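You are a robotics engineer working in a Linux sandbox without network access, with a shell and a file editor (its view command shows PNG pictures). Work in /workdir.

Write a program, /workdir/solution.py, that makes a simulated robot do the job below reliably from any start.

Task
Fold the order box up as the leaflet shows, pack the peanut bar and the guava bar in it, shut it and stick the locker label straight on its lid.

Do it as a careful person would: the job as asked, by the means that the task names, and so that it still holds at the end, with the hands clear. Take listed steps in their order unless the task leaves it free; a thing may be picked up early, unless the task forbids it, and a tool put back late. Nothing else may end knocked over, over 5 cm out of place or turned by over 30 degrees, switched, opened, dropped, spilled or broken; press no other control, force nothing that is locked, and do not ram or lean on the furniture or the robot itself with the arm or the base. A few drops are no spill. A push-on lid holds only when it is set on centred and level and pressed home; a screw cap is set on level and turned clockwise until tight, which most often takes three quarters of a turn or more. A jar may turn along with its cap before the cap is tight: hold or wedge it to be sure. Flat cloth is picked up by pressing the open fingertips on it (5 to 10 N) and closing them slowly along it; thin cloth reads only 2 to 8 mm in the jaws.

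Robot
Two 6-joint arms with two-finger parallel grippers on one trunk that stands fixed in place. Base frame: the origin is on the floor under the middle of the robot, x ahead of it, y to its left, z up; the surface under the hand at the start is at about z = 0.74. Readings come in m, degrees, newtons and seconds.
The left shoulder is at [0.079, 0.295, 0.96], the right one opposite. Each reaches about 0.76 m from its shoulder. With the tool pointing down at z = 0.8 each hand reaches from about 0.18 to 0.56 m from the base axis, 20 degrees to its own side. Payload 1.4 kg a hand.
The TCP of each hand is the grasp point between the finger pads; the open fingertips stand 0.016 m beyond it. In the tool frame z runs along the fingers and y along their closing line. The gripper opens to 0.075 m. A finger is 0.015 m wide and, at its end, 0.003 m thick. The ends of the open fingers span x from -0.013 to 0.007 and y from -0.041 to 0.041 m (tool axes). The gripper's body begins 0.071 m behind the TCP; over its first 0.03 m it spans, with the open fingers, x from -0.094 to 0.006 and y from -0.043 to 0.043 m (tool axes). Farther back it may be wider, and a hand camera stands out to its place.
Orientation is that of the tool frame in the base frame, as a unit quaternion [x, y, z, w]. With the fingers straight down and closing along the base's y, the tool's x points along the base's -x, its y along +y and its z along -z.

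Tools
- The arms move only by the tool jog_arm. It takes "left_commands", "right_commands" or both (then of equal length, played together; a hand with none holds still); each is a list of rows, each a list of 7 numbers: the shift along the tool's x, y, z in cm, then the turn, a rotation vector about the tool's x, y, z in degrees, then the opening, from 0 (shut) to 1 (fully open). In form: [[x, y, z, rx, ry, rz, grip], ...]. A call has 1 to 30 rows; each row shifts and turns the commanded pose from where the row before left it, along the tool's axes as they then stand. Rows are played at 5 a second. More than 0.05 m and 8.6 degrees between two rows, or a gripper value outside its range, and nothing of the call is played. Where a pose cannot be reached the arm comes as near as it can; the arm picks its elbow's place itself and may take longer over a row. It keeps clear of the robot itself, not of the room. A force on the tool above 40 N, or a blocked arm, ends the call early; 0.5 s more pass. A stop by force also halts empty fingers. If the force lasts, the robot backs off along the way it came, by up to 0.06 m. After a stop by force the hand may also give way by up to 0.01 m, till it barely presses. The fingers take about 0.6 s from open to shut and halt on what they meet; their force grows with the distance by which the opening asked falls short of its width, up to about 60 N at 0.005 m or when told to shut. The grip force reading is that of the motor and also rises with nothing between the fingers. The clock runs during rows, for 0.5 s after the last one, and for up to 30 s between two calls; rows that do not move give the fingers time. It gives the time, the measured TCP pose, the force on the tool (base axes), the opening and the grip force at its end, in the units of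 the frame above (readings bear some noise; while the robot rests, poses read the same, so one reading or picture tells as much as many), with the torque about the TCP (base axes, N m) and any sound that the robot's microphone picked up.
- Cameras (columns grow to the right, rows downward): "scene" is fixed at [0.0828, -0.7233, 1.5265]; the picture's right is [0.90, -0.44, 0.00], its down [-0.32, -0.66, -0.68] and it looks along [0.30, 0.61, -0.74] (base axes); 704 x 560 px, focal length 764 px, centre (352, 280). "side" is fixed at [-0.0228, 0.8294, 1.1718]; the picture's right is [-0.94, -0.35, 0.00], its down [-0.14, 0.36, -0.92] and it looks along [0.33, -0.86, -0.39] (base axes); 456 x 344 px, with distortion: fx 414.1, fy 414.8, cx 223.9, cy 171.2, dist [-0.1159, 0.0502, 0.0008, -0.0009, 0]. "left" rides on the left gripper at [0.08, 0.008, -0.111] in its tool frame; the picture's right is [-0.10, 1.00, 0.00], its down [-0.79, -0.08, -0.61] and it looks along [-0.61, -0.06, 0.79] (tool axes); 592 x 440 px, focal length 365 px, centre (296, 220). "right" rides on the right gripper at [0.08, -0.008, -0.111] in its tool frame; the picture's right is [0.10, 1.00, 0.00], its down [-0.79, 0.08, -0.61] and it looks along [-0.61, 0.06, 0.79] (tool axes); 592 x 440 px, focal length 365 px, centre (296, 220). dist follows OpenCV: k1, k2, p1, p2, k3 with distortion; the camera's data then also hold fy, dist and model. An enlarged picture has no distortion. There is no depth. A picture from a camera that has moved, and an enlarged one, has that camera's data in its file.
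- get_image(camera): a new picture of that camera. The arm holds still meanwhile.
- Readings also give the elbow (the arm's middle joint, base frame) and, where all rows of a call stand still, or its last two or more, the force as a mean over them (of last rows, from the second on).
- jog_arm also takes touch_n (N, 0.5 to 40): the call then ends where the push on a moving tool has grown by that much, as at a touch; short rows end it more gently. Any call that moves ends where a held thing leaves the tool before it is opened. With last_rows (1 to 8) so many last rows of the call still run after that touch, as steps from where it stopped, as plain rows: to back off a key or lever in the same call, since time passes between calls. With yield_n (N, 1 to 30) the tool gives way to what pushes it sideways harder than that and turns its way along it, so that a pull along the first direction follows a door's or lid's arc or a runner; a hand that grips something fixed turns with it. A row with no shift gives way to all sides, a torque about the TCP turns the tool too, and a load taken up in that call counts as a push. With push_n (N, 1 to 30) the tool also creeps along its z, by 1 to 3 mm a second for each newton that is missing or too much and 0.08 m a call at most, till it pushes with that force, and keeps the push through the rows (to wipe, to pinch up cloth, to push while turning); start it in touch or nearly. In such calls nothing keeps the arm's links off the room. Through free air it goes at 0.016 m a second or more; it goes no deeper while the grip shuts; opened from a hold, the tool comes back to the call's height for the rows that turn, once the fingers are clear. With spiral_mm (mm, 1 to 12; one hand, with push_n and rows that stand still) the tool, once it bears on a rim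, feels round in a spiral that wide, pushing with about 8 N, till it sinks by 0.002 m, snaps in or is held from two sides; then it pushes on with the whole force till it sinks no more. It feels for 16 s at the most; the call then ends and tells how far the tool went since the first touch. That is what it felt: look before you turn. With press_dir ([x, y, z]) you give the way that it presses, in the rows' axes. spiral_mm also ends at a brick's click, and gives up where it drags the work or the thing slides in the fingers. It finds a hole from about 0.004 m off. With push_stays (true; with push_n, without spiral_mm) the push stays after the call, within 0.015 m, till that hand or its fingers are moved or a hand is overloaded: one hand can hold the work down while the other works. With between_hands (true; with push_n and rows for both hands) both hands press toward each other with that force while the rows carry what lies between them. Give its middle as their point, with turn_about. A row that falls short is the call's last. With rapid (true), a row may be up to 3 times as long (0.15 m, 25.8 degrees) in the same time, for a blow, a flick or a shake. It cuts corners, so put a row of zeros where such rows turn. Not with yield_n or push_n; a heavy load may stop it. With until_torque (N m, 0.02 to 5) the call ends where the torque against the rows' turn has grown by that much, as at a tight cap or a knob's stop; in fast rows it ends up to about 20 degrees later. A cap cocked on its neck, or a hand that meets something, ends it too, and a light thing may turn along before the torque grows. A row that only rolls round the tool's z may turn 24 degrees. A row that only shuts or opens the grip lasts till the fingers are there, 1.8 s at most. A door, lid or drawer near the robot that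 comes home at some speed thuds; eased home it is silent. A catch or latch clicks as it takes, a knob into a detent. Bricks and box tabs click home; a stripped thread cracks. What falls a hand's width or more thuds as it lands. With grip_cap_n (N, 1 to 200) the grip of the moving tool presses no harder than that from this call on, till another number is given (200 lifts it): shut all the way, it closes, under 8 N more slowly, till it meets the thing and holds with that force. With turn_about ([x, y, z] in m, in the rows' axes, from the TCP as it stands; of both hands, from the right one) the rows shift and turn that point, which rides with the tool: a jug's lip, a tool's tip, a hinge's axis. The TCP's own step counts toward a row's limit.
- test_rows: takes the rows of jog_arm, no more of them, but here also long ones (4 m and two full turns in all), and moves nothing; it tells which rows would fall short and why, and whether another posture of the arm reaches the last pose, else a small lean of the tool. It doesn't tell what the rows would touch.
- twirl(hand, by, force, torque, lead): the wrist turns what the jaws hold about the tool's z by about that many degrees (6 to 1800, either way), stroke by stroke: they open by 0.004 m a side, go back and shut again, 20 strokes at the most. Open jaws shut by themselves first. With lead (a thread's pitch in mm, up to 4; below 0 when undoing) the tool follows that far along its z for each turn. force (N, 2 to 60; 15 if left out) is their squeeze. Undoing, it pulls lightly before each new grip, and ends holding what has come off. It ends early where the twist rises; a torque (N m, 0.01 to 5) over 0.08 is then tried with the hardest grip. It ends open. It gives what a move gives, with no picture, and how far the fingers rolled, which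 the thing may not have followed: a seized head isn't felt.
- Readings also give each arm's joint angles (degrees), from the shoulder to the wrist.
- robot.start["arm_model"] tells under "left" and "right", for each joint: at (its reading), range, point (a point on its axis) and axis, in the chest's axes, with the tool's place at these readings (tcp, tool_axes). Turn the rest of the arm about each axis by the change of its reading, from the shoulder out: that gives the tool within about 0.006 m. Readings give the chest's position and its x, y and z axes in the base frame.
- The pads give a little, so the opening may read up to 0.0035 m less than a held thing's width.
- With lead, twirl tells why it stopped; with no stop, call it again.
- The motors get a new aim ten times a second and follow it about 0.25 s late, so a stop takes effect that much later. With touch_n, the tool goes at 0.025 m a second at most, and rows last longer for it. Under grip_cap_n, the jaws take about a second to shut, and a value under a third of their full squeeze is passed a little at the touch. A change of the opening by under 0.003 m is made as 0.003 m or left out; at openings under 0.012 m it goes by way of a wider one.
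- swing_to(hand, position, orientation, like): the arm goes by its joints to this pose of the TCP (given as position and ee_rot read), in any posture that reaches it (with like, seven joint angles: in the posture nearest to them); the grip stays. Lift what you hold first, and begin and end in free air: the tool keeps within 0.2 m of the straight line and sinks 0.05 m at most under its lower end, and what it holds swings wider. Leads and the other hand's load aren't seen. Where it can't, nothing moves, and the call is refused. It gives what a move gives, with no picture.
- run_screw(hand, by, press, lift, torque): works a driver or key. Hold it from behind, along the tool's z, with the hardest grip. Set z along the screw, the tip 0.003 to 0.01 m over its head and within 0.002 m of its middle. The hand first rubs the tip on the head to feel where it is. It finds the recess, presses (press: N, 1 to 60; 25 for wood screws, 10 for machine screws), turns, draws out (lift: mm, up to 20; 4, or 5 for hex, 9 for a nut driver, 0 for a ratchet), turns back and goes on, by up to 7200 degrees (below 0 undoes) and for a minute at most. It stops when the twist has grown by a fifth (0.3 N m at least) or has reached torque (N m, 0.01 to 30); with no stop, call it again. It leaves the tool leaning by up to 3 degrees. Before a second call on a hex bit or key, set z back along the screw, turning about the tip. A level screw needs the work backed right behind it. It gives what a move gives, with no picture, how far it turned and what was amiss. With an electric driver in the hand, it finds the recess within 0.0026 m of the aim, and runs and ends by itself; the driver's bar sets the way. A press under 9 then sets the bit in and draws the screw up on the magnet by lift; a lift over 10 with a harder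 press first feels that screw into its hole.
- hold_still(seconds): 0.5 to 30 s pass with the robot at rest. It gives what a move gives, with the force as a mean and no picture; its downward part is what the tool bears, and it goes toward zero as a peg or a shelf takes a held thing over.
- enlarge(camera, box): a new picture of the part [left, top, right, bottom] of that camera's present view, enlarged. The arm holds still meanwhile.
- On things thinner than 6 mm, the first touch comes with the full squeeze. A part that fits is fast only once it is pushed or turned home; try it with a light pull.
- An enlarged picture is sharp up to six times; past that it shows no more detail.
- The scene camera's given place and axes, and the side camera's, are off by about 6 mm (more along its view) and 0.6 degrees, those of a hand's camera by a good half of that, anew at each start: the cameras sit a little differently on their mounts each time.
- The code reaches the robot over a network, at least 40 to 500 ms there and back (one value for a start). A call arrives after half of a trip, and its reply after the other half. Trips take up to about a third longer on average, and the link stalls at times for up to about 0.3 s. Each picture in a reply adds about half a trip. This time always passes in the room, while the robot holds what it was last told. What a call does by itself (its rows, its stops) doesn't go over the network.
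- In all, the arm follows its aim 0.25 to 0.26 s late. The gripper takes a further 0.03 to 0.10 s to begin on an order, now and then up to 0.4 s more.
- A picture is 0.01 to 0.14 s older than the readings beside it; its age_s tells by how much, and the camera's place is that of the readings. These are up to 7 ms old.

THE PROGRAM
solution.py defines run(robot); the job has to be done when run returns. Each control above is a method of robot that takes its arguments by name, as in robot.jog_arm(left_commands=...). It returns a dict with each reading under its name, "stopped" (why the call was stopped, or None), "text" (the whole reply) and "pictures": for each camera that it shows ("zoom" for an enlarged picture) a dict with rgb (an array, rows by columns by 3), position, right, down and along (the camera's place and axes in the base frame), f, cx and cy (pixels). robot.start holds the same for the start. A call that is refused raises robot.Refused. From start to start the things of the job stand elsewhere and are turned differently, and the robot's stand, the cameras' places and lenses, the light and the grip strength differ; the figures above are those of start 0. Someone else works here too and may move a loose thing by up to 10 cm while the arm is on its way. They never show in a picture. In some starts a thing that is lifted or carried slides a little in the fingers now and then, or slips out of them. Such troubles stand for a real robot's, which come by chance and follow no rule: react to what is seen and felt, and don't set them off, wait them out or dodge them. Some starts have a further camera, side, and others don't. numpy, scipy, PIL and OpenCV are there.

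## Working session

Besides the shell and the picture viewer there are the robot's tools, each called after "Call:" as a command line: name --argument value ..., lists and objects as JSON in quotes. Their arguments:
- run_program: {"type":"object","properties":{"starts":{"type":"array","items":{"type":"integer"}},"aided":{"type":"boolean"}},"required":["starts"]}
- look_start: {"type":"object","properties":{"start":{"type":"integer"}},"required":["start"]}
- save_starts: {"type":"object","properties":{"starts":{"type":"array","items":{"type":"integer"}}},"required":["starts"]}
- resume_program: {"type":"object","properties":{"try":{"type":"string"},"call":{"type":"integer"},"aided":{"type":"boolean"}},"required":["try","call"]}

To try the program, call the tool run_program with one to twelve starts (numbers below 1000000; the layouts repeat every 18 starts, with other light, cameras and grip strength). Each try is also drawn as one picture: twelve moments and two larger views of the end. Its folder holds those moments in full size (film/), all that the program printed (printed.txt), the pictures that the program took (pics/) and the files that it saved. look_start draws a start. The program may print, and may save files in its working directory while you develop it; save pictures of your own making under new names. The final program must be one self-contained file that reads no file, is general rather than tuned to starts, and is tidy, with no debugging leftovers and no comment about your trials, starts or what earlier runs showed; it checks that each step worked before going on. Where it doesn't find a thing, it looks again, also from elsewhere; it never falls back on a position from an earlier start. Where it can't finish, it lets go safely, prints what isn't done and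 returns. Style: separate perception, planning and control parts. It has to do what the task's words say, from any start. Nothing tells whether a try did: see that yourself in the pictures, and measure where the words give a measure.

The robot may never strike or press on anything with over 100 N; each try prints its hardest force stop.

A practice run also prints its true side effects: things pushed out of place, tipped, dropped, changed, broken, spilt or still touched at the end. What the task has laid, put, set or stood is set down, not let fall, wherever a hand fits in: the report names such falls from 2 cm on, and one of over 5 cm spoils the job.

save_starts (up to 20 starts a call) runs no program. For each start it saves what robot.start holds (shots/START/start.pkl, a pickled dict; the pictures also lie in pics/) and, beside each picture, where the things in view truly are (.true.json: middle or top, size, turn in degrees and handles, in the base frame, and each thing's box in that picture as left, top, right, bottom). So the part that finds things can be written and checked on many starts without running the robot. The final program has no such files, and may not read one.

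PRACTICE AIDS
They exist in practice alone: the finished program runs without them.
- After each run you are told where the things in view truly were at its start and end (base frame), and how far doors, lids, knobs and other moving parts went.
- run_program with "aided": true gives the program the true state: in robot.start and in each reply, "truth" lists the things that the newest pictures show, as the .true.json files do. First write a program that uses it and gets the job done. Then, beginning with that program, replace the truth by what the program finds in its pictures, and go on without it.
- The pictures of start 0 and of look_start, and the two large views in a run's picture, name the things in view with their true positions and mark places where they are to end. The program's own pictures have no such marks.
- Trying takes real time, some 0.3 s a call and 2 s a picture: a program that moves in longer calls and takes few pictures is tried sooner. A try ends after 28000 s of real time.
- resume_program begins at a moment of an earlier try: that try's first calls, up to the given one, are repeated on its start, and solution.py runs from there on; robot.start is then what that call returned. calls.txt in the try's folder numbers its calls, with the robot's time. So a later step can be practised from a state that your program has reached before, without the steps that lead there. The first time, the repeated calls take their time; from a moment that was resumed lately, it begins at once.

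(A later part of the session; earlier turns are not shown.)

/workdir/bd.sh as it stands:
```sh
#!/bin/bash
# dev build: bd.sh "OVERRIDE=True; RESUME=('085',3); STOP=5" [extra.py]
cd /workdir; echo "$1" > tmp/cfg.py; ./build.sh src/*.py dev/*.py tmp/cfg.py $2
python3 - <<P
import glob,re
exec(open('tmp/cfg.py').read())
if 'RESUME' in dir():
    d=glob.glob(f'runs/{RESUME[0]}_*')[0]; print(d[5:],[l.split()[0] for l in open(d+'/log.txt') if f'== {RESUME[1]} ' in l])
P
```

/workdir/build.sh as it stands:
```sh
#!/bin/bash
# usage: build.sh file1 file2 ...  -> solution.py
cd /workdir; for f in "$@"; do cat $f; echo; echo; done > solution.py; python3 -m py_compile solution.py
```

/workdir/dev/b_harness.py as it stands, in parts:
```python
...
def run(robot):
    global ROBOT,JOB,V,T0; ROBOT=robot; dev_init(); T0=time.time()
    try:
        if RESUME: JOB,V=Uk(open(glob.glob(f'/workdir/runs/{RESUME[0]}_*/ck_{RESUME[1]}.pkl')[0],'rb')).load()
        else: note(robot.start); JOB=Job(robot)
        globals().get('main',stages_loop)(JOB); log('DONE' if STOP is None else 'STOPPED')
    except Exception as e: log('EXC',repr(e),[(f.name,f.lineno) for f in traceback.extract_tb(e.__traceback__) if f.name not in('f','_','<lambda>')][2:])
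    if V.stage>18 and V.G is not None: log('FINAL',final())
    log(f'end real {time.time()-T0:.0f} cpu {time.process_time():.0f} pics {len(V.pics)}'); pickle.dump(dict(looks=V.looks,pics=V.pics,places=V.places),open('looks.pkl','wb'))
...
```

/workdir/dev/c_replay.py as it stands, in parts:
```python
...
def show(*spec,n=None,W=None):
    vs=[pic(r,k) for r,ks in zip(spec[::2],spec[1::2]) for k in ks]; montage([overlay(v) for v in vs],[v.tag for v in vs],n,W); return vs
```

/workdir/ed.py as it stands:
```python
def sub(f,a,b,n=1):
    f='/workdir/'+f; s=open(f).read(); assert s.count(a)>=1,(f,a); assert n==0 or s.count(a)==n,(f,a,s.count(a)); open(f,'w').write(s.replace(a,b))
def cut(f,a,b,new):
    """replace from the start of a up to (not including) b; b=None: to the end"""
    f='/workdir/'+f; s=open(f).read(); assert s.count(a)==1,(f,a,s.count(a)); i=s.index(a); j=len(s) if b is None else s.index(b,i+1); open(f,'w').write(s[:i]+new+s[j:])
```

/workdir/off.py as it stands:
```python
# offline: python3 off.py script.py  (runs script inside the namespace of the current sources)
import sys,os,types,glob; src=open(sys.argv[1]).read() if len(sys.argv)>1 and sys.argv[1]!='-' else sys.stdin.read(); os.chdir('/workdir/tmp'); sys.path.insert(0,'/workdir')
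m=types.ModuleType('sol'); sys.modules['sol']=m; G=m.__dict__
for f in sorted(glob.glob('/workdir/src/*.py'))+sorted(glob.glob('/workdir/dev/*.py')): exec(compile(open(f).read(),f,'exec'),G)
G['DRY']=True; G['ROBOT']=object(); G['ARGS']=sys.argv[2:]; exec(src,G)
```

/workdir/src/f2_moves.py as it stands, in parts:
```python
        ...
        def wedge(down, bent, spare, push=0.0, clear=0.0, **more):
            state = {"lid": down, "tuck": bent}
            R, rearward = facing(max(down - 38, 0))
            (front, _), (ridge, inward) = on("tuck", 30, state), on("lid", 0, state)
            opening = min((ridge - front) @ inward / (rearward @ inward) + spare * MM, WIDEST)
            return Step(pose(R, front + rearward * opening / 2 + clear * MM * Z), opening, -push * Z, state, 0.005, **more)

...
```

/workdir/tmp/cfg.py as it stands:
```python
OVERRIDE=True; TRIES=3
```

```bash
cd /workdir && cat src/c2_vision.py src/f3_places.py
```

```text
# ==============================================================================================
# PERCEPTION: the box and its creases by their edges, the other things by their colours
# ==============================================================================================

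COARSE = 4  # pixels to one of those in which areas are compared


class View:
    """A picture, in colours that make the table white, and the place that it was taken from."""

    def __init__(self, picture, place, white, doubt=(0.2, 0.02), robot=np.zeros((0, 4))):
        self.place, self.f, self.centre = place, picture["f"], np.array([picture["cx"], picture["cy"]])
        self.image = (cv2.GaussianBlur(picture["rgb"].astype(np.float32), (0, 0), 0.7) + 4) / np.float32(white)
        self.doubt = doubt  # by how many mm and degrees the place may be off
        self.robot, self.cardness = self._areas(robot)

    def _areas(self, balls):
        """Coarse maps: of where the robot is in the picture, and of card (1) against other things (-1)."""
        colours = self.image[::COARSE, ::COARSE]
        rays = unit(np.dstack([(np.indices(colours.shape[1::-1]).T * COARSE - self.centre) / self.f, np.ones(colours.shape[:2])]))
        middles, card = apply(inv(self.place), balls[:, :3]), is_card(colours)
        tangents = np.sqrt(np.maximum(dot(middles, middles) - balls[:, 3] ** 2, 0))
        robot = ~card & (rays @ middles.T > np.where(tangents > 0.03, tangents, np.inf)).any(axis=2)
        return np.float32(robot), np.float32(np.where(card, 1, (robot | (colours[..., 1] < 0.3)) - 1))

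    def project(self, points):
        seen = apply(inv(self.place), points)
        return self.centre + self.f * seen[..., :2] / np.maximum(seen[..., 2:], 0.001)

    def sample(self, pixels, image=None):
        """The values at pixels that are given as an array of rows; near zero outside the picture."""
        return cv2.remap(self.image if image is None else image, np.clip(pixels, -9, 9999).astype(np.float32), None,
                         cv2.INTER_LINEAR, borderValue=(1e-3,) * 3)


def tints(colours):
    """How far the colours are from white toward yellow, and from yellow toward red."""
    return np.log(colours[..., 0] / colours[..., 2]), np.log(colours[..., 0] / colours[..., 1])


def is_card(colours):
    warm, red = tints(colours)
    return (warm > 0.24) & (warm < 0.8) & (np.abs(red - 0.39 * warm) < 0.075) & (colours[..., 1] > 0.12)


def hull_planes(outline, count=14):
    """The lines round a panel, as rows (a, b, c) with a x + b y + c > 0 inside."""
    corners = cv2.convexHull(outline[:, :2].astype(np.float32))[:, 0]
    inward = unit((np.roll(corners, -1, axis=0) - corners) @ [[0, 1], [-1, 0]])
    return np.resize(np.column_stack([inward, -(corners * inward).sum(axis=1)]), (count, 3))


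def lineage(name):
    return [name] + lineage(PANELS[name].parent) if name in PANELS else []


NAMES = list(PANELS)
BORDERS = np.array([hull_planes(panel.outline) for panel in PANELS.values()], np.float32)
CARRIES = np.array([[crease in lineage(name) for name in NAMES] for crease in NAMES])
EDGE_PANEL = np.concatenate([[i] * len(panel.edges) for i, panel in enumerate(PANELS.values())])
EDGES = np.vstack([panel.edges for panel in PANELS.values()])


def cast(frames, eye, points):
    """For each panel and each sight line to a point, the share of the way at which they meet."""
    axes = frames[:, :3, :3]
    start = np.einsum("pi,pij->pj", eye - frames[:, :3, 3], axes).astype(np.float32)[..., None]
    way = np.swapaxes(axes, 1, 2).astype(np.float32) @ (points - eye).T.astype(np.float32)
    share = -start[:, 2] / (way[:, 2] + 1e-9)
    spot = start + share[:, None] * way
    spot[:, 2] = 1
    return np.where(((BORDERS @ spot).min(axis=1) > 0) & (share > 0), share, np.inf)


class Sighting:
    """The edges of the box that a view should show, and where within some mm of there it shows them."""

    def __init__(self, view, frames, reach, stride=1):
        frames, eye = np.array(list(frames.values())), view.place[:3, 3]
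        panel, edges = EDGE_PANEL[::stride], EDGES[::stride]
        axes, cut = frames[panel, :3, :3], edges[:, 6] > 0
        points = np.einsum("nij,nj->ni", axes, edges[:, :3]) + frames[panel, :3, 3]
        outward, ray = np.einsum("nij,nj->ni", axes, edges[:, 3:6]), unit(points - eye)
        face = axes[..., 2] * -np.sign(dot(axes[..., 2], ray))[:, None]
        across = np.cross(ray, np.cross(face, outward))
        length, across = np.linalg.norm(across, axis=1), unit(across)
        points = points + np.where(cut[:, None], face, across) * CARD / 2
        before = cast(frames, eye, points - 0.002 * across)
        before[panel, np.arange(len(panel))] = np.inf
        free = np.isinf(cast(frames, eye, points + 0.005 * across).min(axis=0))
        pixels = view.project(points)
        keep = ((before.min(axis=0) > 0.999) & (cut | free) & (length > 0.25) & (dot(across, outward) > 0.2)
                & ((pixels > 2) & (pixels < np.array(view.image.shape[1::-1]) - 3)).all(axis=1))
        keep[0] = True
        self.panel, self.points, self.across, self.length = panel[keep], points[keep], across[keep], length[keep] * stride
        strip = np.maximum(0, -dot(face, across) * cut)[keep] * CARD / MM
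        self._match(view, pixels[keep], strip, free[keep], reach)

    def _match(self, view, pixels, strip, free, reach):
        """Goes across each edge, from the card's face outward, to where its colour ends."""
        normal = view.project(self.points + MM * self.across) - pixels
        self.pixel = 1 / np.maximum(np.linalg.norm(normal, axis=1), 1e-6)
        step, rows = np.maximum(reach / 10, 0.7 * self.pixel), np.arange(len(pixels))
        spots = pixels[:, None] + (normal * step[:, None])[:, None] * np.arange(-15, 26)[:, None]
        line, robot = view.sample(spots), view.sample(spots / COARSE, view.robot) > 0.5
        at, card = np.arange(4, 27), is_card(line)
        offsets = np.outer(step, at - 15)
        contrast = np.abs((line[:, at + 1] - line[:, at - 1]) / line[:, at - 3]).max(axis=2)
        unrest = np.abs(line[:, at - 4, 1] / line[:, at - 3, 1] - 1)
        beyond = np.minimum(at + 3 + np.round(strip / step).astype(int)[:, None], 40)
        able = card[:, at - 3] & card[:, at - 4] & ~(robot[:, at + 4] & (line[:, at + 4, 1] < 0.5)) & ~(free[:, None] & card[rows[:, None], beyond])
        able &= (contrast > 0.04 + 2.5 * unrest) & (np.abs(offsets) <= reach + step[:, None] / 2)
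        able[:, 1:-1] &= (contrast[:, 1:-1] >= contrast[:, :-2]) & (contrast[:, 1:-1] >= contrast[:, 2:])
        merit = able * np.minimum(contrast, 0.15) * (1 - 0.5 * np.abs(offsets) / (reach + step[:, None]))
        best = 1 + merit[:, 1:-1].argmax(axis=1)
        a, b, c = (contrast[rows, best + i] for i in (-1, 0, 1))
        self.offset = offsets[rows, best] + step * np.clip((a - c) / np.minimum(2 * (a - 2 * b + c), -1e-6), -1, 1)
        self.found = able[rows, best]
        self.blur = strip * (strip < 2 * np.maximum(self.pixel, step))
        self.covered = ~self.found & (robot[:, 10] | robot[:, 20] | ~card[:, 10] & (line[:, 10, 1] < 0.35))

    def score(self, reach):
        """For each edge point, how well the picture bears it out; the dark robot may cover it."""
        return self.length * (self.found * (1 - 0.6 * np.minimum(1, (self.offset / reach) ** 2)) - 0.4 * ~self.covered)


def covered_card(view, frames):
    """The square mm of card in a view that the box's panels cover, less those of other things."""
    mask = np.zeros_like(view.cardness)
    for name, frame in frames.items():
        corners = view.project(apply(frame, PANELS[name].outline)) / COARSE
        cv2.fillPoly(mask, [np.int32(np.round(np.clip(corners, -9999, 9999)))], 1.0)
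    return (mask * view.cardness).sum() * (COARSE * gap(view.place, frames["bottom"])[0] / view.f / MM) ** 2


AREA, MARGIN = 60, 5
FOCUS = pose(p=(0.0, 0.0, 0.13))  # a camera's misplacement is reckoned at this point before it


class Fit:
    """The place of the box, its creases and the places of the cameras, drawn onto the edges in pictures."""

    def __init__(self, views, box, angles):
        self.views, self.box, self.angles = views, box, dict(angles)
        self.given = [view.place for view in views]
        self.nudges = np.zeros((len(views), 6))

    def sightings(self, reach, stride=1, **moved):
        frames = panel_frames({**self.angles, **moved}, self.box)
        return [Sighting(view, frames, reach, stride) for view in self.views]

    def score(self, reach, **moved):
        """How well edges and silhouettes agree with the pictures if these creases are so."""
        frames = panel_frames({**self.angles, **moved}, self.box)
        return sum(Sighting(view, frames, reach, 2).score(reach).sum() + covered_card(view, frames) / AREA for view in self.views)

    def choose(self, states, reach):
        """Takes the best of these states of some creases, if it is clearly better than the present one."""
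        scores = [self.score(reach) + MARGIN] + [self.score(reach, **state) for state in states]
        self.angles.update([{}, *states][np.argmax(scores)])

    def refine(self, reaches, box_doubt, crease_doubts):
        """Each doubt tells by how many mm or degrees that value may be off."""
        creases = [NAMES.index(name) for name in crease_doubts]
        doubts = np.r_[box_doubt, box_doubt, box_doubt / 2, list(crease_doubts.values()),
                       np.repeat([view.doubt for view in self.views], 3)]
        shared = 3 + len(creases)
        values = np.r_[np.zeros(shared), self.nudges.ravel()]
        for reach in reaches:
            firmness, pull = np.diag(doubts ** -2.0), -values / doubts ** 2
            frames = panel_frames(self.angles, self.box)
            for i, (view, seen) in enumerate(zip(self.views, self.sightings(reach))):
                points, across, offset, panel = (a[seen.found] for a in (seen.points, seen.across, seen.offset, seen.panel))

                def turning(frame, pivot):
                    return np.cross(points - apply(frame, pivot), across) @ frame[:3, :3] * np.radians(1) / MM

                J = np.zeros((len(points), len(values)))
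                J[:, :2], J[:, 2] = across[:, :2], turning(self.box, 0 * Z)[:, 2]
                for column, (name, crease) in enumerate(zip(crease_doubts, creases), 3):
                    J[:, column] = turning(frames[name], PANELS[name].pivot) @ PANELS[name].axis * CARRIES[crease, panel]
                J[:, shared + 6 * i:][:, :6] = -np.hstack([across @ view.place[:3, :3], turning(view.place, FOCUS[:3, 3])])
                spread = (np.maximum(0.5 * seen.pixel, reach / 5) + seen.blur)[seen.found]
                weight = seen.length[seen.found] / (spread ** 2 + offset ** 2 / 3) / 10
                firmness, pull = firmness + J.T * weight @ J, pull + J.T * weight @ offset
            change = np.linalg.solve(firmness, pull)
            values, self.box = values + change, slid(self.box, change)
            self.angles.update({name: np.clip(self.angles[name] + by, *bend_range(name)) for name, by in zip(crease_doubts, change[3:])})
            self.nudges = values[shared:].reshape(-1, 6)
            for view, given, by in zip(self.views, self.given, self.nudges):
                view.place = given @ FOCUS @ nudge(by) @ inv(FOCUS)
        self.spread = np.linalg.inv(firmness)
        return self

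    def support(self, names=NAMES):
        """How many edge points of these panels are found where they should be, and what share that is."""
        good = total = 0.0
        for seen in self.sightings(2.5):
            own = np.isin(seen.panel, [NAMES.index(name) for name in names]) * seen.length
            good, total = good + own @ seen.found, total + own @ ~seen.covered
        return good, good / (total + 1)


def guesses(name):
    """The states in which a crease may be after it has been worked; those of a side wall go together."""
    if name.endswith("outer"):
        sprung = [(outer, *rest) for outer in np.arange(0, 91, 7.5) for rest in ((1, 1), (14, 1), (36, 62), (50, 63), (55, 35))]
        return [dict(zip(side_panels(name.split()[0]), state)) for state in sprung + [(90, 70, 110), (90, 90, 90)]]
    return [] if name.endswith(("top", "inner")) else [{name: angle} for angle in np.arange(*bend_range(name), 5)]


def fit_box(views, box, angles, doubtful, fast=(), reach=8):
    """The doubtful creases may be at any angle, the fast ones are as given, and the others are about so."""
    fit = Fit(views, box, angles)
    doubts = {name: 8.0 if name in doubtful else 3.0 if abs(angles[name]) > 5 else 0.5 for name in NAMES if name not in fast}
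    fit.refine((reach, (reach + 5) / 2, 5), reach, doubts)
    for name in doubtful:
        fit.choose(guesses(name), 4)
        fit.refine((5, 3), 3, doubts)
    return fit.refine((4, 3, 2), 3, doubts)
RIM = EDGES[EDGES[:, 6] > 0][::4, :3]  # points round the flat blank
NEAR_RIM = RIM[RIM[:, 0] < 0.115]  # those that stay low once the lid is up
BLANK_MIDDLE = pose(p=(0.05, 0.0, 0.0))


def lying(x, y, yaw=0.0, height=CARD / 2):
    return pose(rot(Z, yaw), (x, y, TABLE + height))


def rim_gaps(block, boxes, rim=RIM):
    return block.gaps((apply(np.array(boxes), rim), 0.0)).min(axis=-1)


def blank_costs(world, boxes, berth):
    """How near the flat blank comes, in each of these poses, to what stands on the table for good."""
    blocks = [block for name, block in world.blocks().items() if name not in BARS] + [SHELF]
    return sum(crowding(rim_gaps(block, boxes), berth) for block in blocks)


def work_place(world):
    """Where both hands can get at the box from all sides. While the lid lies back, it needs room before the leaflet."""
    xs, ys = np.arange(0.352, 0.39, 0.004), np.arange(0.03, 0.108, 0.005)
    boxes = np.array([lying(x, y) for x, y in product(xs, ys)])
    is_open, blocks = world.angles["back"] < 60, world.blocks()
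    costs = ((((0.374 if is_open else 0.386, 0.03) - boxes[:, :2, 3]) / (0.02, 0.05)) ** 2).sum(axis=1)
    costs += 14 * crowding(rim_gaps(blocks["feeder"], boxes, NEAR_RIM), 0.1)
    if is_open and "leaflet" in blocks:
        costs += crowding(rim_gaps(blocks["leaflet"], boxes), 0.04) + 300 * np.maximum(0, -rim_gaps(blocks["leaflet"], boxes))
    return boxes[costs.argmin()]


def first_place_costs(world, boxes):
    """How ill each pose of the flat blank suits the first fold, for which a finger needs table before its front edge."""
    boxes, goal = np.array(boxes), work_place(world)
    front = apply(boxes, np.array([[-0.1153, -0.06, 0], [-0.1153, 0.06, 0]]))[..., 0]
    yaws = np.array([yaw_of(box) for box in boxes])
    return ((((boxes - goal)[:, :2, 3] / [0.07, 0.05]) ** 2).sum(axis=1) + (yaws / 16) ** 2 + 4 * blank_costs(world, boxes, 0.015)
            + 6 * crowding(front.mean(axis=1) - world.table_edge, 0.042) + 60 * crowding(front.max(axis=1) - SHELF_FRONT, 0.075))


def first_places(world):
    """The poses of the flat blank that promise most for the first fold."""
    boxes = [lying(*place) for place in product(np.arange(0.3, 0.47, 0.008), np.arange(-0.03, 0.16, 0.03), range(-24, 25, 8))]
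    return [boxes[i] for i in np.argsort(first_place_costs(world, boxes))[:14]]


def blank_course(world, goal):
    """Poses through which the flat blank slides to the goal."""
    start, goal = world.box @ BLANK_MIDDLE, goal @ BLANK_MIDDLE
    distance, angle = gap(start, goal)
    shares, courses = np.linspace(0, 1, int(max(distance / 0.02, angle / 8)) + 2)[1:], []
    for detour in product(np.arange(-0.06, 0.07, 0.02), repeat=2):
        course = [shifted(blend(start, goal, s), sin(180 * s) * np.r_[detour, 0]) @ inv(BLANK_MIDDLE) for s in shares]
        courses.append((blank_costs(world, course, 0.02).sum() + 10 * np.hypot(*detour), course))
    return min(courses, key=lambda entry: entry[0])[1]


def slides(world, course, side):
    """Ways for one hand to press on its own end of the flat blank and to take it through these poses."""
    moves, press, boxes = [], 6.0, np.array([world.box] + course)
    spots = [(u, s * v) for s in (1, -1) for u, v in ((0, 185), (0, 122), (35, 185), (-35, 185), (-86, 60), (-85, 115), (85, 115), (170, 55), (250, 30))]
    for spot, heading, lean in product(spots, (-40, 0, 40), product((0, -20, -35), (0, 20))):
        points = apply(boxes, np.array([*spot, 1.5]) * MM)
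        aside = (SIGN[side] * (points - (boxes @ BLANK_MIDDLE)[:, :3, 3])[:, 1]).min()
        if aside > 0.07 and points[:, 0].min() > world.table_edge + 0.03:
            tips = standing(hand(heading, (lean[0], SIGN[side] * lean[1])), points)
            steps = [Step(shifted(tips[0], 0.04 * Z)), Step(shifted(tips[0], 0.005 * Z)), Step(tips[0], push=-press * Z, pace=0.003)]
            steps += [Step(tip, push=press * (0.38 * unit(way) - Z)) for tip, way in zip(tips[1:], np.diff(points, axis=0))]
            steps += [steps[-1], Step(tips[-1], push=-press * Z), Step(tips[-1]), Step(shifted(tips[-1], 0.04 * Z))]
            moves.append(Move(side, steps, (np.hypot(*lean) / 45) ** 2 + (heading / 120) ** 2 + 0.1 / aside, (spot, heading, lean)))
    return moves


def box_returns(world, goal):
    """Ways to pinch the front wall, once that is up, and to take the box to the goal."""
    hinge, angle, moves = Hinge(world, "front"), world.angles["front"], []
    for side, flip, slant, along in product(SIDES, (1, -1), (-20, 0, 20, 40), (38, -38)):
        tip = pose(astride(hinge, angle, flip, SIGN[side] * slant), hinge.point(along, 38, angle))
        boxes = [blend(world.box, goal, share) for share in span(0, 1, 0.3)]
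        steps = [Step(drawn_back(tip, 0.05), 0.034), Step(tip, 0.034, exact=True), Step(tip, squeeze=25.0)]
        steps += [Step(box @ inv(world.box) @ tip, box=box) for box in boxes]
        last = steps[-1]
        steps += [replace(last, exact=True), replace(last, opening=0.034, squeeze=FULL_GRIP), Step(drawn_back(last.tip, 0.05), 0.034, box=goal)]
        moves.append(Move(side, steps, (slant / 50) ** 2, (flip, slant, along)))
    return moves


def needed_room(world, course):
    """Points of the table that the box passes on its course and that the fingers need round it afterward."""
    work = work_place(world)
    boxes = course + [blend(course[-1], work, s) for s in (0.5, 1.0)]
    margins = grid(np.linspace(-0.07, 0.09, 6), np.linspace(-0.26, 0.26, 15), 0.0).reshape(-1, 3)
    return np.vstack([apply(np.array(boxes), RIM).reshape(-1, 3), apply(work, margins)])


def bar_room(bar, points):
    return Block(bar, BAR / 2).gaps((points, 0.0)).min()


def bar_rests(world, name, points):
    """Free places for a bar, clear of these points, each with a cost. From those near the robot it can't be packed."""
    others = [block for other, block in world.blocks().items() if other != name]
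    outline, goals = grid(np.linspace(-0.06, 0.05, 6), np.linspace(-0.04, 0.04, 4), 0.0).reshape(-1, 3), []
    for x, y, sign in product(np.arange(0.32, 0.58, 0.03), np.arange(0.24, 0.5, 0.03), (1, -1)):
        goal = lying(x, sign * y, 0, BAR[2] / 2)
        room = min([bar_room(goal, points)] + [rim_gaps(block, [goal], outline)[0] - block.berth for block in others])
        if room > 0.012 and x > world.table_edge + 0.08:
            goals.append((crowding(room, 0.04) + 4 * gap(goal, world.bars[name])[0] + 3 * np.hypot(x - 0.44, y - 0.33), goal))
    goals.sort(key=lambda entry: entry[0])
    near = [(cost + 5, goal) for cost, goal in goals if goal[0, 3] < 0.4]
    return [entry for entry in goals if entry[1][0, 3] > 0.4][:7] + near[:3]
```

```bash
cd /workdir && sed -n '/== 4 /,/== 5 /p' runs/088_start8/log.txt | cut -c1-220; python3 off.py <<E
show('088_8',(243,244,245,246,253,254),n=3)
E
```

```text
222 350s == 4 left back ear (real 673 cpu 72)
222 350s  # box_returns L (1, 0, 38) c0.0 
237 373s    look 0.95 box 385,41,0.2
237 373s  # ear_folds L (-15, 0) c2.3  | hold R (10, -190, 1.5, 0) c0.0  margin5
248 391s    look 0.96 front=90?
260 414s    look 0.90 box 354,34,8.8 back=87? lbe=24 lw=-80(!1) lo=-3
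271 436s    look 0.89 lw=-80(!0) lo=0?
271 436s  # box_returns L (1, 0, 38) c0.0 
275 440s    look 0.84 front=92 lw=-80(!0) lo=-3
285 454s    look 0.88 box 384,41,0.5 front=90 lw=-80(!0)
285 454s  # ear_folds L (0, 0) c0.7 lfe:5@8 | hold R (10, -190, 1.5, 0) c0.0  margin5
291 465s    look 0.93 lw=1? lo=0?
296 472s    look 0.91 back=85? lw=-80(!0)
304 493s    look 0.92 back=78? lbe=94 lw=-80(!6) lo=-3
304 493s == 5 left front ear (real 895 cpu 79)
```

```bash
cd /workdir && python3 off.py <<E
show('088_8',(246,247,248,257,258,259),n=3)
E
```

```text
(no output)
```

View /workdir/tmp/m.png

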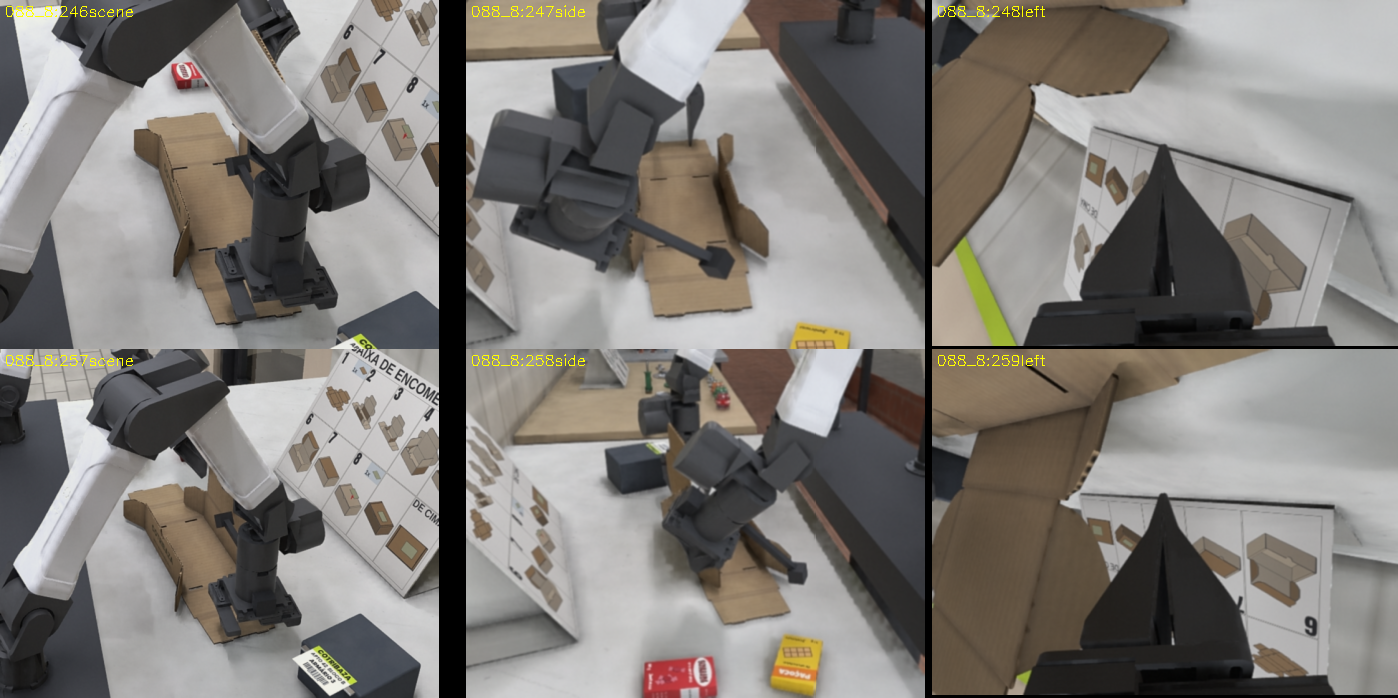

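```bash
cd /workdir && python3 off.py <<E
show('088_8',(268,269,270,271,489,490),n=3)
E
grep -n "wing" runs/088_start8/printed.txt | head; grep -n "" runs/088_start8/calls.txt | sed -n 248,262p | cut -c1-200
```

```text
248:248 391.8 s enlarge
249:249 394.2 s jog_arm
250:250 399.6 s jog_arm
251:251 409.2 s hold_still
252:252 413.5 s jog_arm
253:253 413.7 s enlarge
254:254 413.9 s enlarge
255:255 414.1 s enlarge
256:256 414.3 s enlarge
257:257 415.6 s enlarge
258:258 415.9 s enlarge
259:259 416.1 s enlarge
260:260 416.3 s enlarge
261:261 419.4 s jog_arm
262:262 421.0 s jog_arm
```

View /workdir/tmp/m.png

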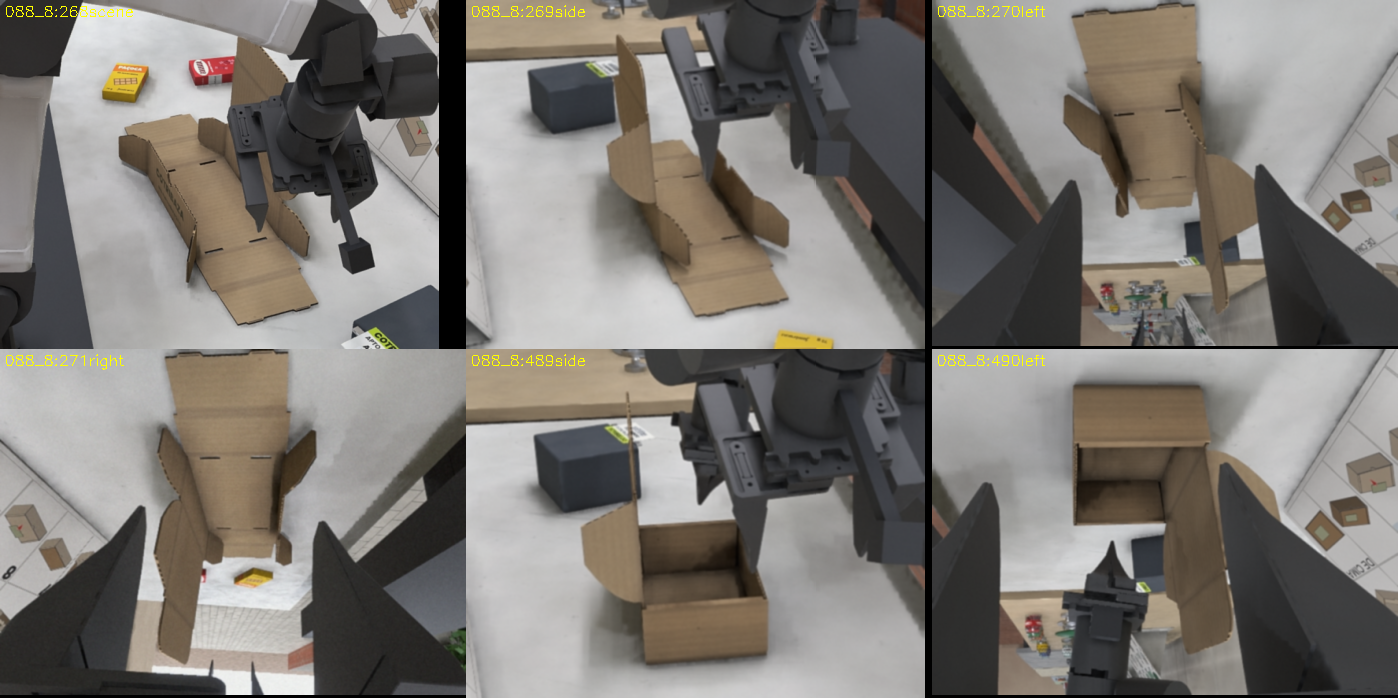

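```bash
cd /workdir && for s in 0 8 12; do sed -n '/== 19 /,$p' runs/088_start$s/log.txt | head -8 | cut -c1-200; done; sed -n '/== 19 /,$p' runs/088_start6/log.txt | head -4;  sed -n '/== 1[59] label/,$p' runs/086_start2/log.txt | head -5; python3 off.py <<E
show('088_0',(603,611,612,613),'088_8',(726,733,734,735),'088_12',(607,615,616,617),n=4)
E
```

```text
600 1130s == 19 label (real 2025 cpu 99)
600 1130s  # label_takes R (56, 1, 15, -15) c1.3 
603 1142s    spot right label 272,-394,15.5 E4.7,0.5,-0.4
614 1159s    look 0.89 li=90?
614 1159s  #  beside L (-30, 12, 25) c0.1 
626 1188s  # label_rubs L 0 c0.0 
630 1190s    look 0.74 box 401,33,-1.4 lid=91(!86)
643 1210s    look 0.82 box 395,-19,-1.6 lid=91(!86) lw=99 li=86
723 1240s == 19 label (real 2309 cpu 105)
723 1240s  # label_takes R (48, -1, -15, 0) c0.5 
726 1247s    spot right label 449,-334,20.1 E0.1,-0.8,-0.1
736 1261s    look 0.85 lid=91(!84)
736 1261s  #  beside L (-30, 12, 40) c0.2 
748 1282s   >> right hand out of reach, approached as far as the arm can: row 13 (row 13: the arm would meet the other arm; s
750 1284s   FAIL a move ended early: out of reach ['stick_label', 'lead', 'follow', '_play']
753 1288s   >> right hand out of reach, approached as far as the arm can: row 3 (row 3: the arm would meet the other arm; sho
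604 1118s == 19 label (real 1950 cpu 79)
604 1118s  # label_takes R (40, -1, 0, 0) c0.0 
607 1126s    spot right label 569,-231,19.1 E3.5,1.3,-0.0
618 1142s  #  beside L (-30, 12, 25) c0.1 
632 1171s  # label_rubs L 0 c0.0 
636 1174s    look 0.76 lid=91(!85) tuck=88(!94)
650 1194s    look 0.84 box 385,-26,-1.3 lid=91(!86)
653 1202s    spot scene label None
655 1258s == 19 label (real 2260 cpu 107)
655 1258s  # label_takes L (40, 1, 0, 0) c0.0 
657 1265s    spot left label 403,-281,-37.4 E8.0,-8.9,1.0
658 1268s   >> left hand out of reach, approached as far as the arm can: row 10 (row 10: the arm would meet the other arm; sh
597 1094s == 15 label (real 1997 cpu 76)
597 1094s  # label_takes R (40, -1, 0, 0) c0.0 
600 1101s    spot right label 488,-293,-0.3 E-3.9,-2.2,-0.5
609 1114s    look 0.81 rfe=73? ri=99
609 1114s  #  beside L (-60, 12, 40) c0.2 
```

View /workdir/tmp/m.png

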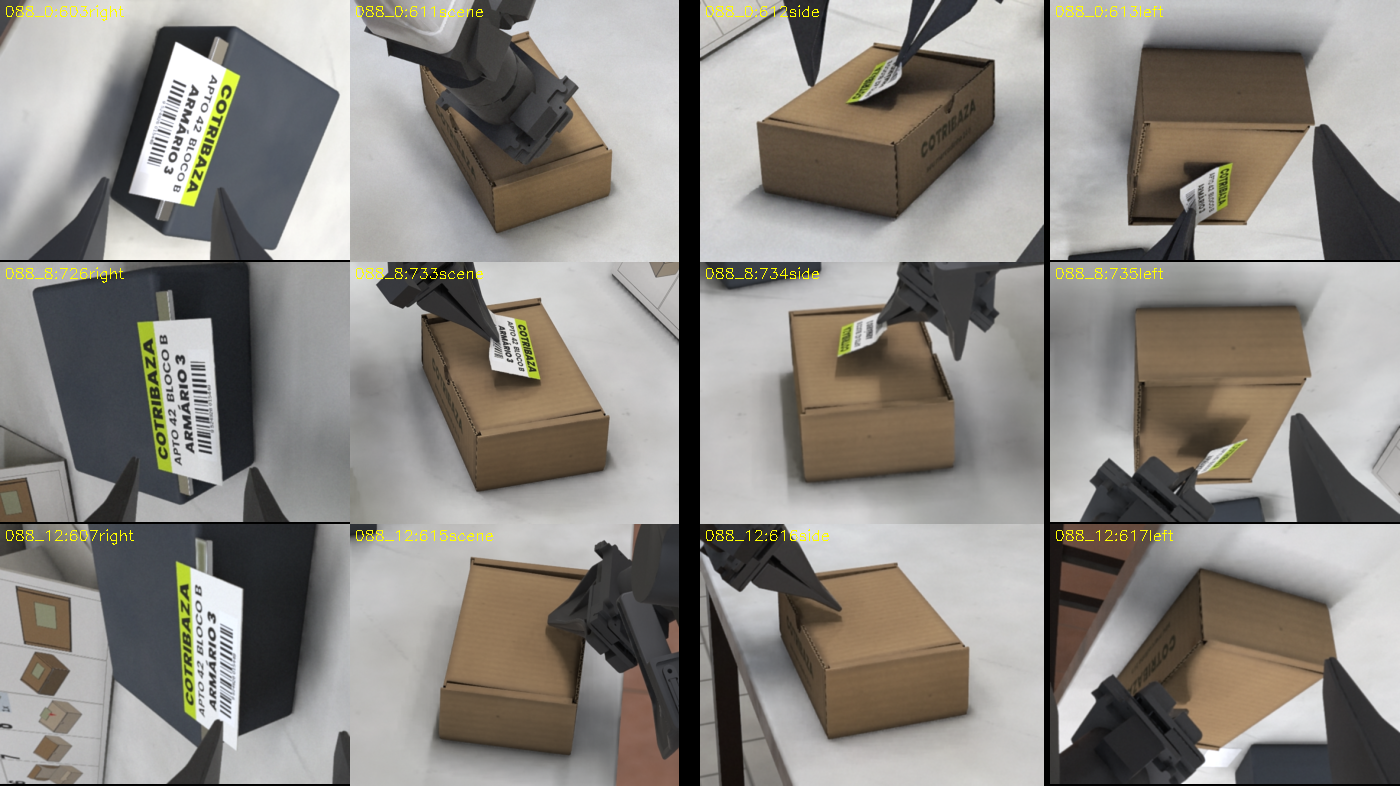

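```bash
cd /workdir && sed -n '/== 13 /,/== 14 /p' runs/088_start0/log.txt | cut -c1-200; sed -n '/== 13 /,/== 14 /p' runs/088_start7/log.txt | cut -c1-200; sed -n '/== 17 /,/== 18 /p' runs/088_start8/log.txt | cut -c1-200; sed -n '/== 12 /,$p' runs/088_start17/log.txt | head -14| tail -7 | cut -c1-200; python3 off.py <<E
show('088_0',(356,357,358,359),'088_7',(474,475,476,477),'088_8',(578,579,580,581),n=4)
E
```

```text
326 622s == 13 right side wall (real 1134 cpu 83)
326 622s  # side_lifts R (1, 0) c0.2  | hold L (-10, 88.0, 59.6) c0.0 
344 658s    look 0.90 box 377,39,5.5 ro=21?
344 658s  # side_rolls R (1, 24, -10) c0.9  | hold L (-10, 88.0, 59.6) c0.2 
360 706s   >> stopped in row 11 (left hand): the force on the tool passed its limit at 40 N (the readings are from after the
362 708s   FAIL a move ended early: stopped in row 11 (left hand): the force on the tool passed its limit at 40 N (the readings are from after the stop); the commanded pose is now the measured one ['r
363 710s   >> stopped in row 3 (right hand): the held thing left the tool; the commanded pose is now the measured one
374 728s    look 0.88 box 376,47,6.1 rfe=90 rbe=78? ro=90 rt=70 ri=110?
374 728s  # box_returns L (1, 0, 38) c0.0 
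387 746s    look 0.86 box 382,31,0.4
387 746s  # side_rolls R (1, 24, -10) c0.5  | hold L (-10, 88.0, 59.6) c0.2 
396 763s    look 0.83 lt=94 li=86
407 792s    look 0.82 lw=0? rbe=90(!79) rt=78 ri=101
407 792s  # top_presses R 10 c0.5 
413 806s    look 0.87 li=90?
415 811s   >> heard: click, click
421 815s    look 0.88 front=89 back=89 rfe=90(!84) rt=89 ri=90
421 815s == 14 packing the peanut bar (real 1441 cpu 90)
435 737s == 13 right side wall (real 1294 cpu 97)
435 737s  # side_lifts R (1, 0) c0.2  | hold L (-10, 88.0, 59.6) c0.0 
452 769s    look 0.92 ro=16 rt=15
452 769s  # side_rolls R (1, 24, -10) c0.5  | hold L (-10, 88.0, 59.6) c0.2 
463 791s    look 0.89 lt=92
467 814s   >> stopped in row 13 (right hand): the held thing left the tool; the commanded pose is now the measured one
471 820s   >> heard: click, click
481 824s    look 0.25 E5.3,3.2,1.8 TILT23 li=86 rbe=90 ro=90 rt=81 ri=98
481 824s  # top_presses R 10 c0.5 
482 830s   >> stopped in row 4 (right hand): the held thing left the tool; the commanded pose is now the measured one
489 841s    look 0.91 box 386,23,-1.8 li=90?
499 851s    look 0.87 box 390,24,-0.6 rfe=90(!82) rt=91(!73) ri=88(!103)
499 851s == 14 packing the peanut bar (real 1501 cpu 104)
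565 974s == 17 right wing (real 1722 cpu 97)
565 974s  # wing_folds R 0 c2.0  | hold L 46 c0.5 
592 1016s   >> the left forearm leant on something, up to 6 N
593 1017s   >> the left forearm leant on something, up to 5 N
594 1026s   >> the left forearm leant on something, up to 6 N
595 1030s   >> the left forearm leant on something, up to 6 N
599 1030s    look 0.87 box 388,53,3.3 front=91 back=91 lid=6? rw=48
611 1051s    look 0.85 lid=1?
611 1051s  # wing_folds R 0 c2.2  | hold L 46 c0.5 
637 1093s    look 0.85 box 390,55,3.8 front=90 back=88? rw=66
649 1113s  # wing_folds R 0 c1.2  | hold L 38 c0.0 
653 1117s    look 0.79 lid=-1
675 1155s    look 0.85 rw=102
675 1155s == 18 shutting the lid (real 2181 cpu 101)
395 681s    look 0.90 back=89
395 681s  # side_rolls L (-1, 24, -10) c3.2 lw:2@10 tuck:2@13 | hold same
406 715s   >> left hand out of reach, approached as far as the arm can: row 1 (row 1: the arm can't take that pose from this
407 718s   >> stopped in row 9 (left hand): the held thing left the tool; the commanded pose is now the measured one
413 719s    look 0.75 box 398,110,6.1 back=87? lw=52(!13) lo=66 lt=30 li=68
413 719s   FAIL the side wall sprang back ['roll_side']
423 736s    look 0.68 back=83? lo=52(!58) li=64 rfe=87? rbe=99?
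```

View /workdir/tmp/m.png

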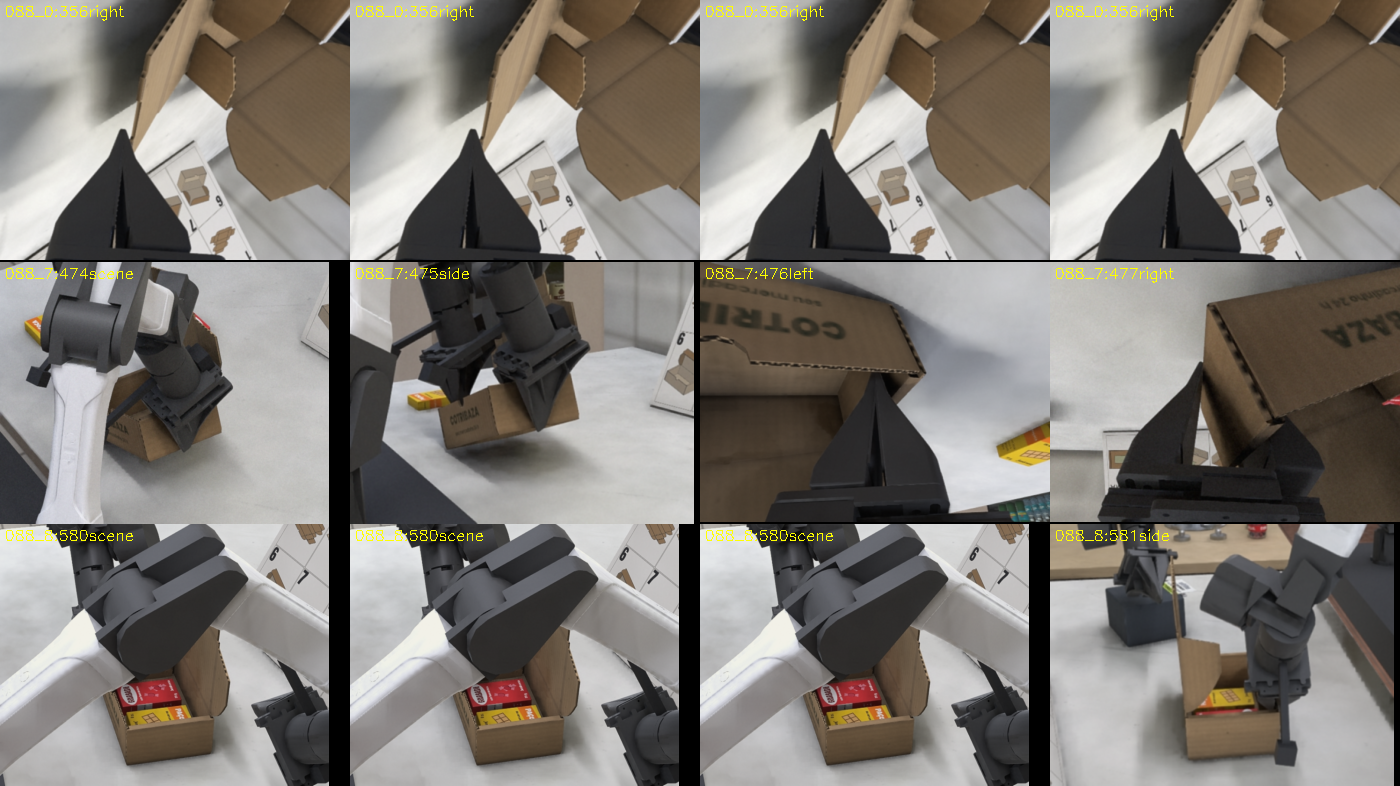

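```bash
cd /workdir && python3 - <<E
from ed import *
sub('dev/b_harness.py',"glob.glob(f'/workdir/runs/{RESUME[0]}_*/ck_{RESUME[1]}.pkl')[0]","'/workdir/runs/%s/ck_%d.pkl'%(RESUME[0].replace('_','_start'),RESUME[1])")
sub('bd.sh',"glob.glob(f'runs/{RESUME[0]}_*')[0]","'runs/'+RESUME[0].replace('_','_start')")
E
./bd.sh "OVERRIDE=True; TRIES=1; RESUME=('088_7',18); STOP=19; WATCH={18:dict(names=['lid','tuck','back'],cams=['side'],min=8,r=.1)}"
```

```text
088_start7 ['638']
```

Call:
resume_program --try "088_start7" --call 638 --aided true

```text
start 7: the program ran to its end; ended at 1146 s after 70 calls; force stops 0; side effects: ob box lid is still touched; ob box flap is still touched; picture: runs/089_start7/film.png
truly, at the start (base frame, m): order box middle [0.375, -0.113, 0.741], turned -105.0 degrees; peanut bar middle [0.368, 0.25, 0.748], turned 167.0 degrees; order box inside top [0.379, -0.114, 0.743], turned -105.0 degrees; guava bar middle [0.535, 0.125, 0.748], turned -66.0 degrees; locker label middle [0.565, -0.361, 0.815], turned -119.0 degrees; order box right outer wall middle [0.344, -0.231, 0.741], turned to -0.0 degrees (shut 90.0, open 0.0); order box right wall top middle [0.335, -0.263, 0.741], turned to 0.0 degrees (shut 90.0, open 0.0); order box right front ear middle [0.264, -0.203, 0.741], turned to -0.0 degrees (shut 90.0, open 0.0); order box right inner wall middle [0.327, -0.294, 0.741], turned to 0.0 degrees (shut 90.0, open 0.0); order box right back ear middle [0.427, -0.246, 0.741], turned to 0.0 degrees (shut 90.0, open 0.0); order box front wall middle [0.292, -0.091, 0.741], turned to 0.0 degrees (shut 90.0, open 0.0); order box back wall middle [0.458, -0.135, 0.741], turned to -0.0 degrees (shut 90.0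, open 0.0); order box left front ear middle [0.323, 0.019, 0.741], turned to -0.0 degrees (shut 90.0, open 0.0); order box right lid wing middle [0.513, -0.256, 0.741], turned to 0.0 degrees (shut 90.0, open 0.0); order box left outer wall middle [0.406, 0.005, 0.741], turned to -0.0 degrees (shut 90.0, open 0.0); order box left wall top middle [0.414, 0.037, 0.741], turned to 0.0 degrees (shut 90.0, open 0.0)
truly, at the end (base frame, m): order box middle [0.395, 0.026, 0.741], turned -93.0 degrees; peanut bar middle [0.397, -0.004, 0.751], turned 88.0 degrees; order box inside top [0.399, 0.026, 0.743], turned -93.0 degrees; guava bar middle [0.393, 0.058, 0.751], turned -93.0 degrees; locker label middle [0.565, -0.361, 0.815], turned -119.0 degrees; order box tuck flap middle [0.333, 0.029, 0.789], turned to 77.8 degrees (shut 90.0, open 0.0); order box front wall middle [0.339, 0.029, 0.77], turned to 91.2 degrees (shut 90.0, open 0.0); order box lid middle [0.396, 0.026, 0.806], turned to 81.6 degrees (shut 90.0, open 0.0); order box left lid wing middle [0.396, 0.103, 0.786], turned to 102.3 degrees (shut 90.0, open 0.0); order box left front ear middle [0.369, 0.117, 0.769], turned to 89.5 degrees (shut 90.0, open 0.0); order box left wall top middle [0.4, 0.116, 0.799], turned to 93.6 degrees (shut 90.0, open 0.0); order box left inner wall middle [0.4, 0.112, 0.771], turned to 85.7 degrees (shut 90.0, open 0.0); order box left outer wall middle [0.4, 0.119, 0.771], turned to 89.6 degrees (shut 90.0, open 0.0); order box left back ear middle [0.431, 0.114, 0.769], turned to 89.5 degrees (shut 90.0, open 0.0); order box back wall middle [0.451, 0.023, 0.771], turned to 91.3 degrees (shut 90.0, open 0.0); order box right lid wing middle [0.388, -0.051, 0.786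], turned to 102.8 degrees (shut 90.0, open 0.0)
truly, parts that move: order box right outer wall turns from 90 (shut) to 0 (open) degrees: -0 at the start, -0 to 90.5 on the way, 89.5 at the end; order box right wall top turns from 90 (shut) to 0 (open) degrees: 0 at the start, -0.1 to 97 on the way, 90.8 at the end; order box right front ear turns from 90 (shut) to 0 (open) degrees: -0 at the start, -69.1 to 153.6 on the way, 89.5 at the end; order box right inner wall turns from 90 (shut) to 0 (open) degrees: 0 at the start, 0 to 108.1 on the way, 88.5 at the end; order box right back ear turns from 90 (shut) to 0 (open) degrees: 0 at the start, -15.2 to 158.7 on the way, 89.5 at the end; order box front wall turns from 90 (shut) to 0 (open) degrees: 0 at the start, 0 to 158 on the way, 91.2 at the end; order box back wall turns from 90 (shut) to 0 (open) degrees: -0 at the start, -0 to 143.6 on the way, 91.3 at the end; order box left front ear turns from 90 (shut) to 0 (open) degrees: -0 at the start, -69.1 to 158.3 on the way, 89.5 at the end
```

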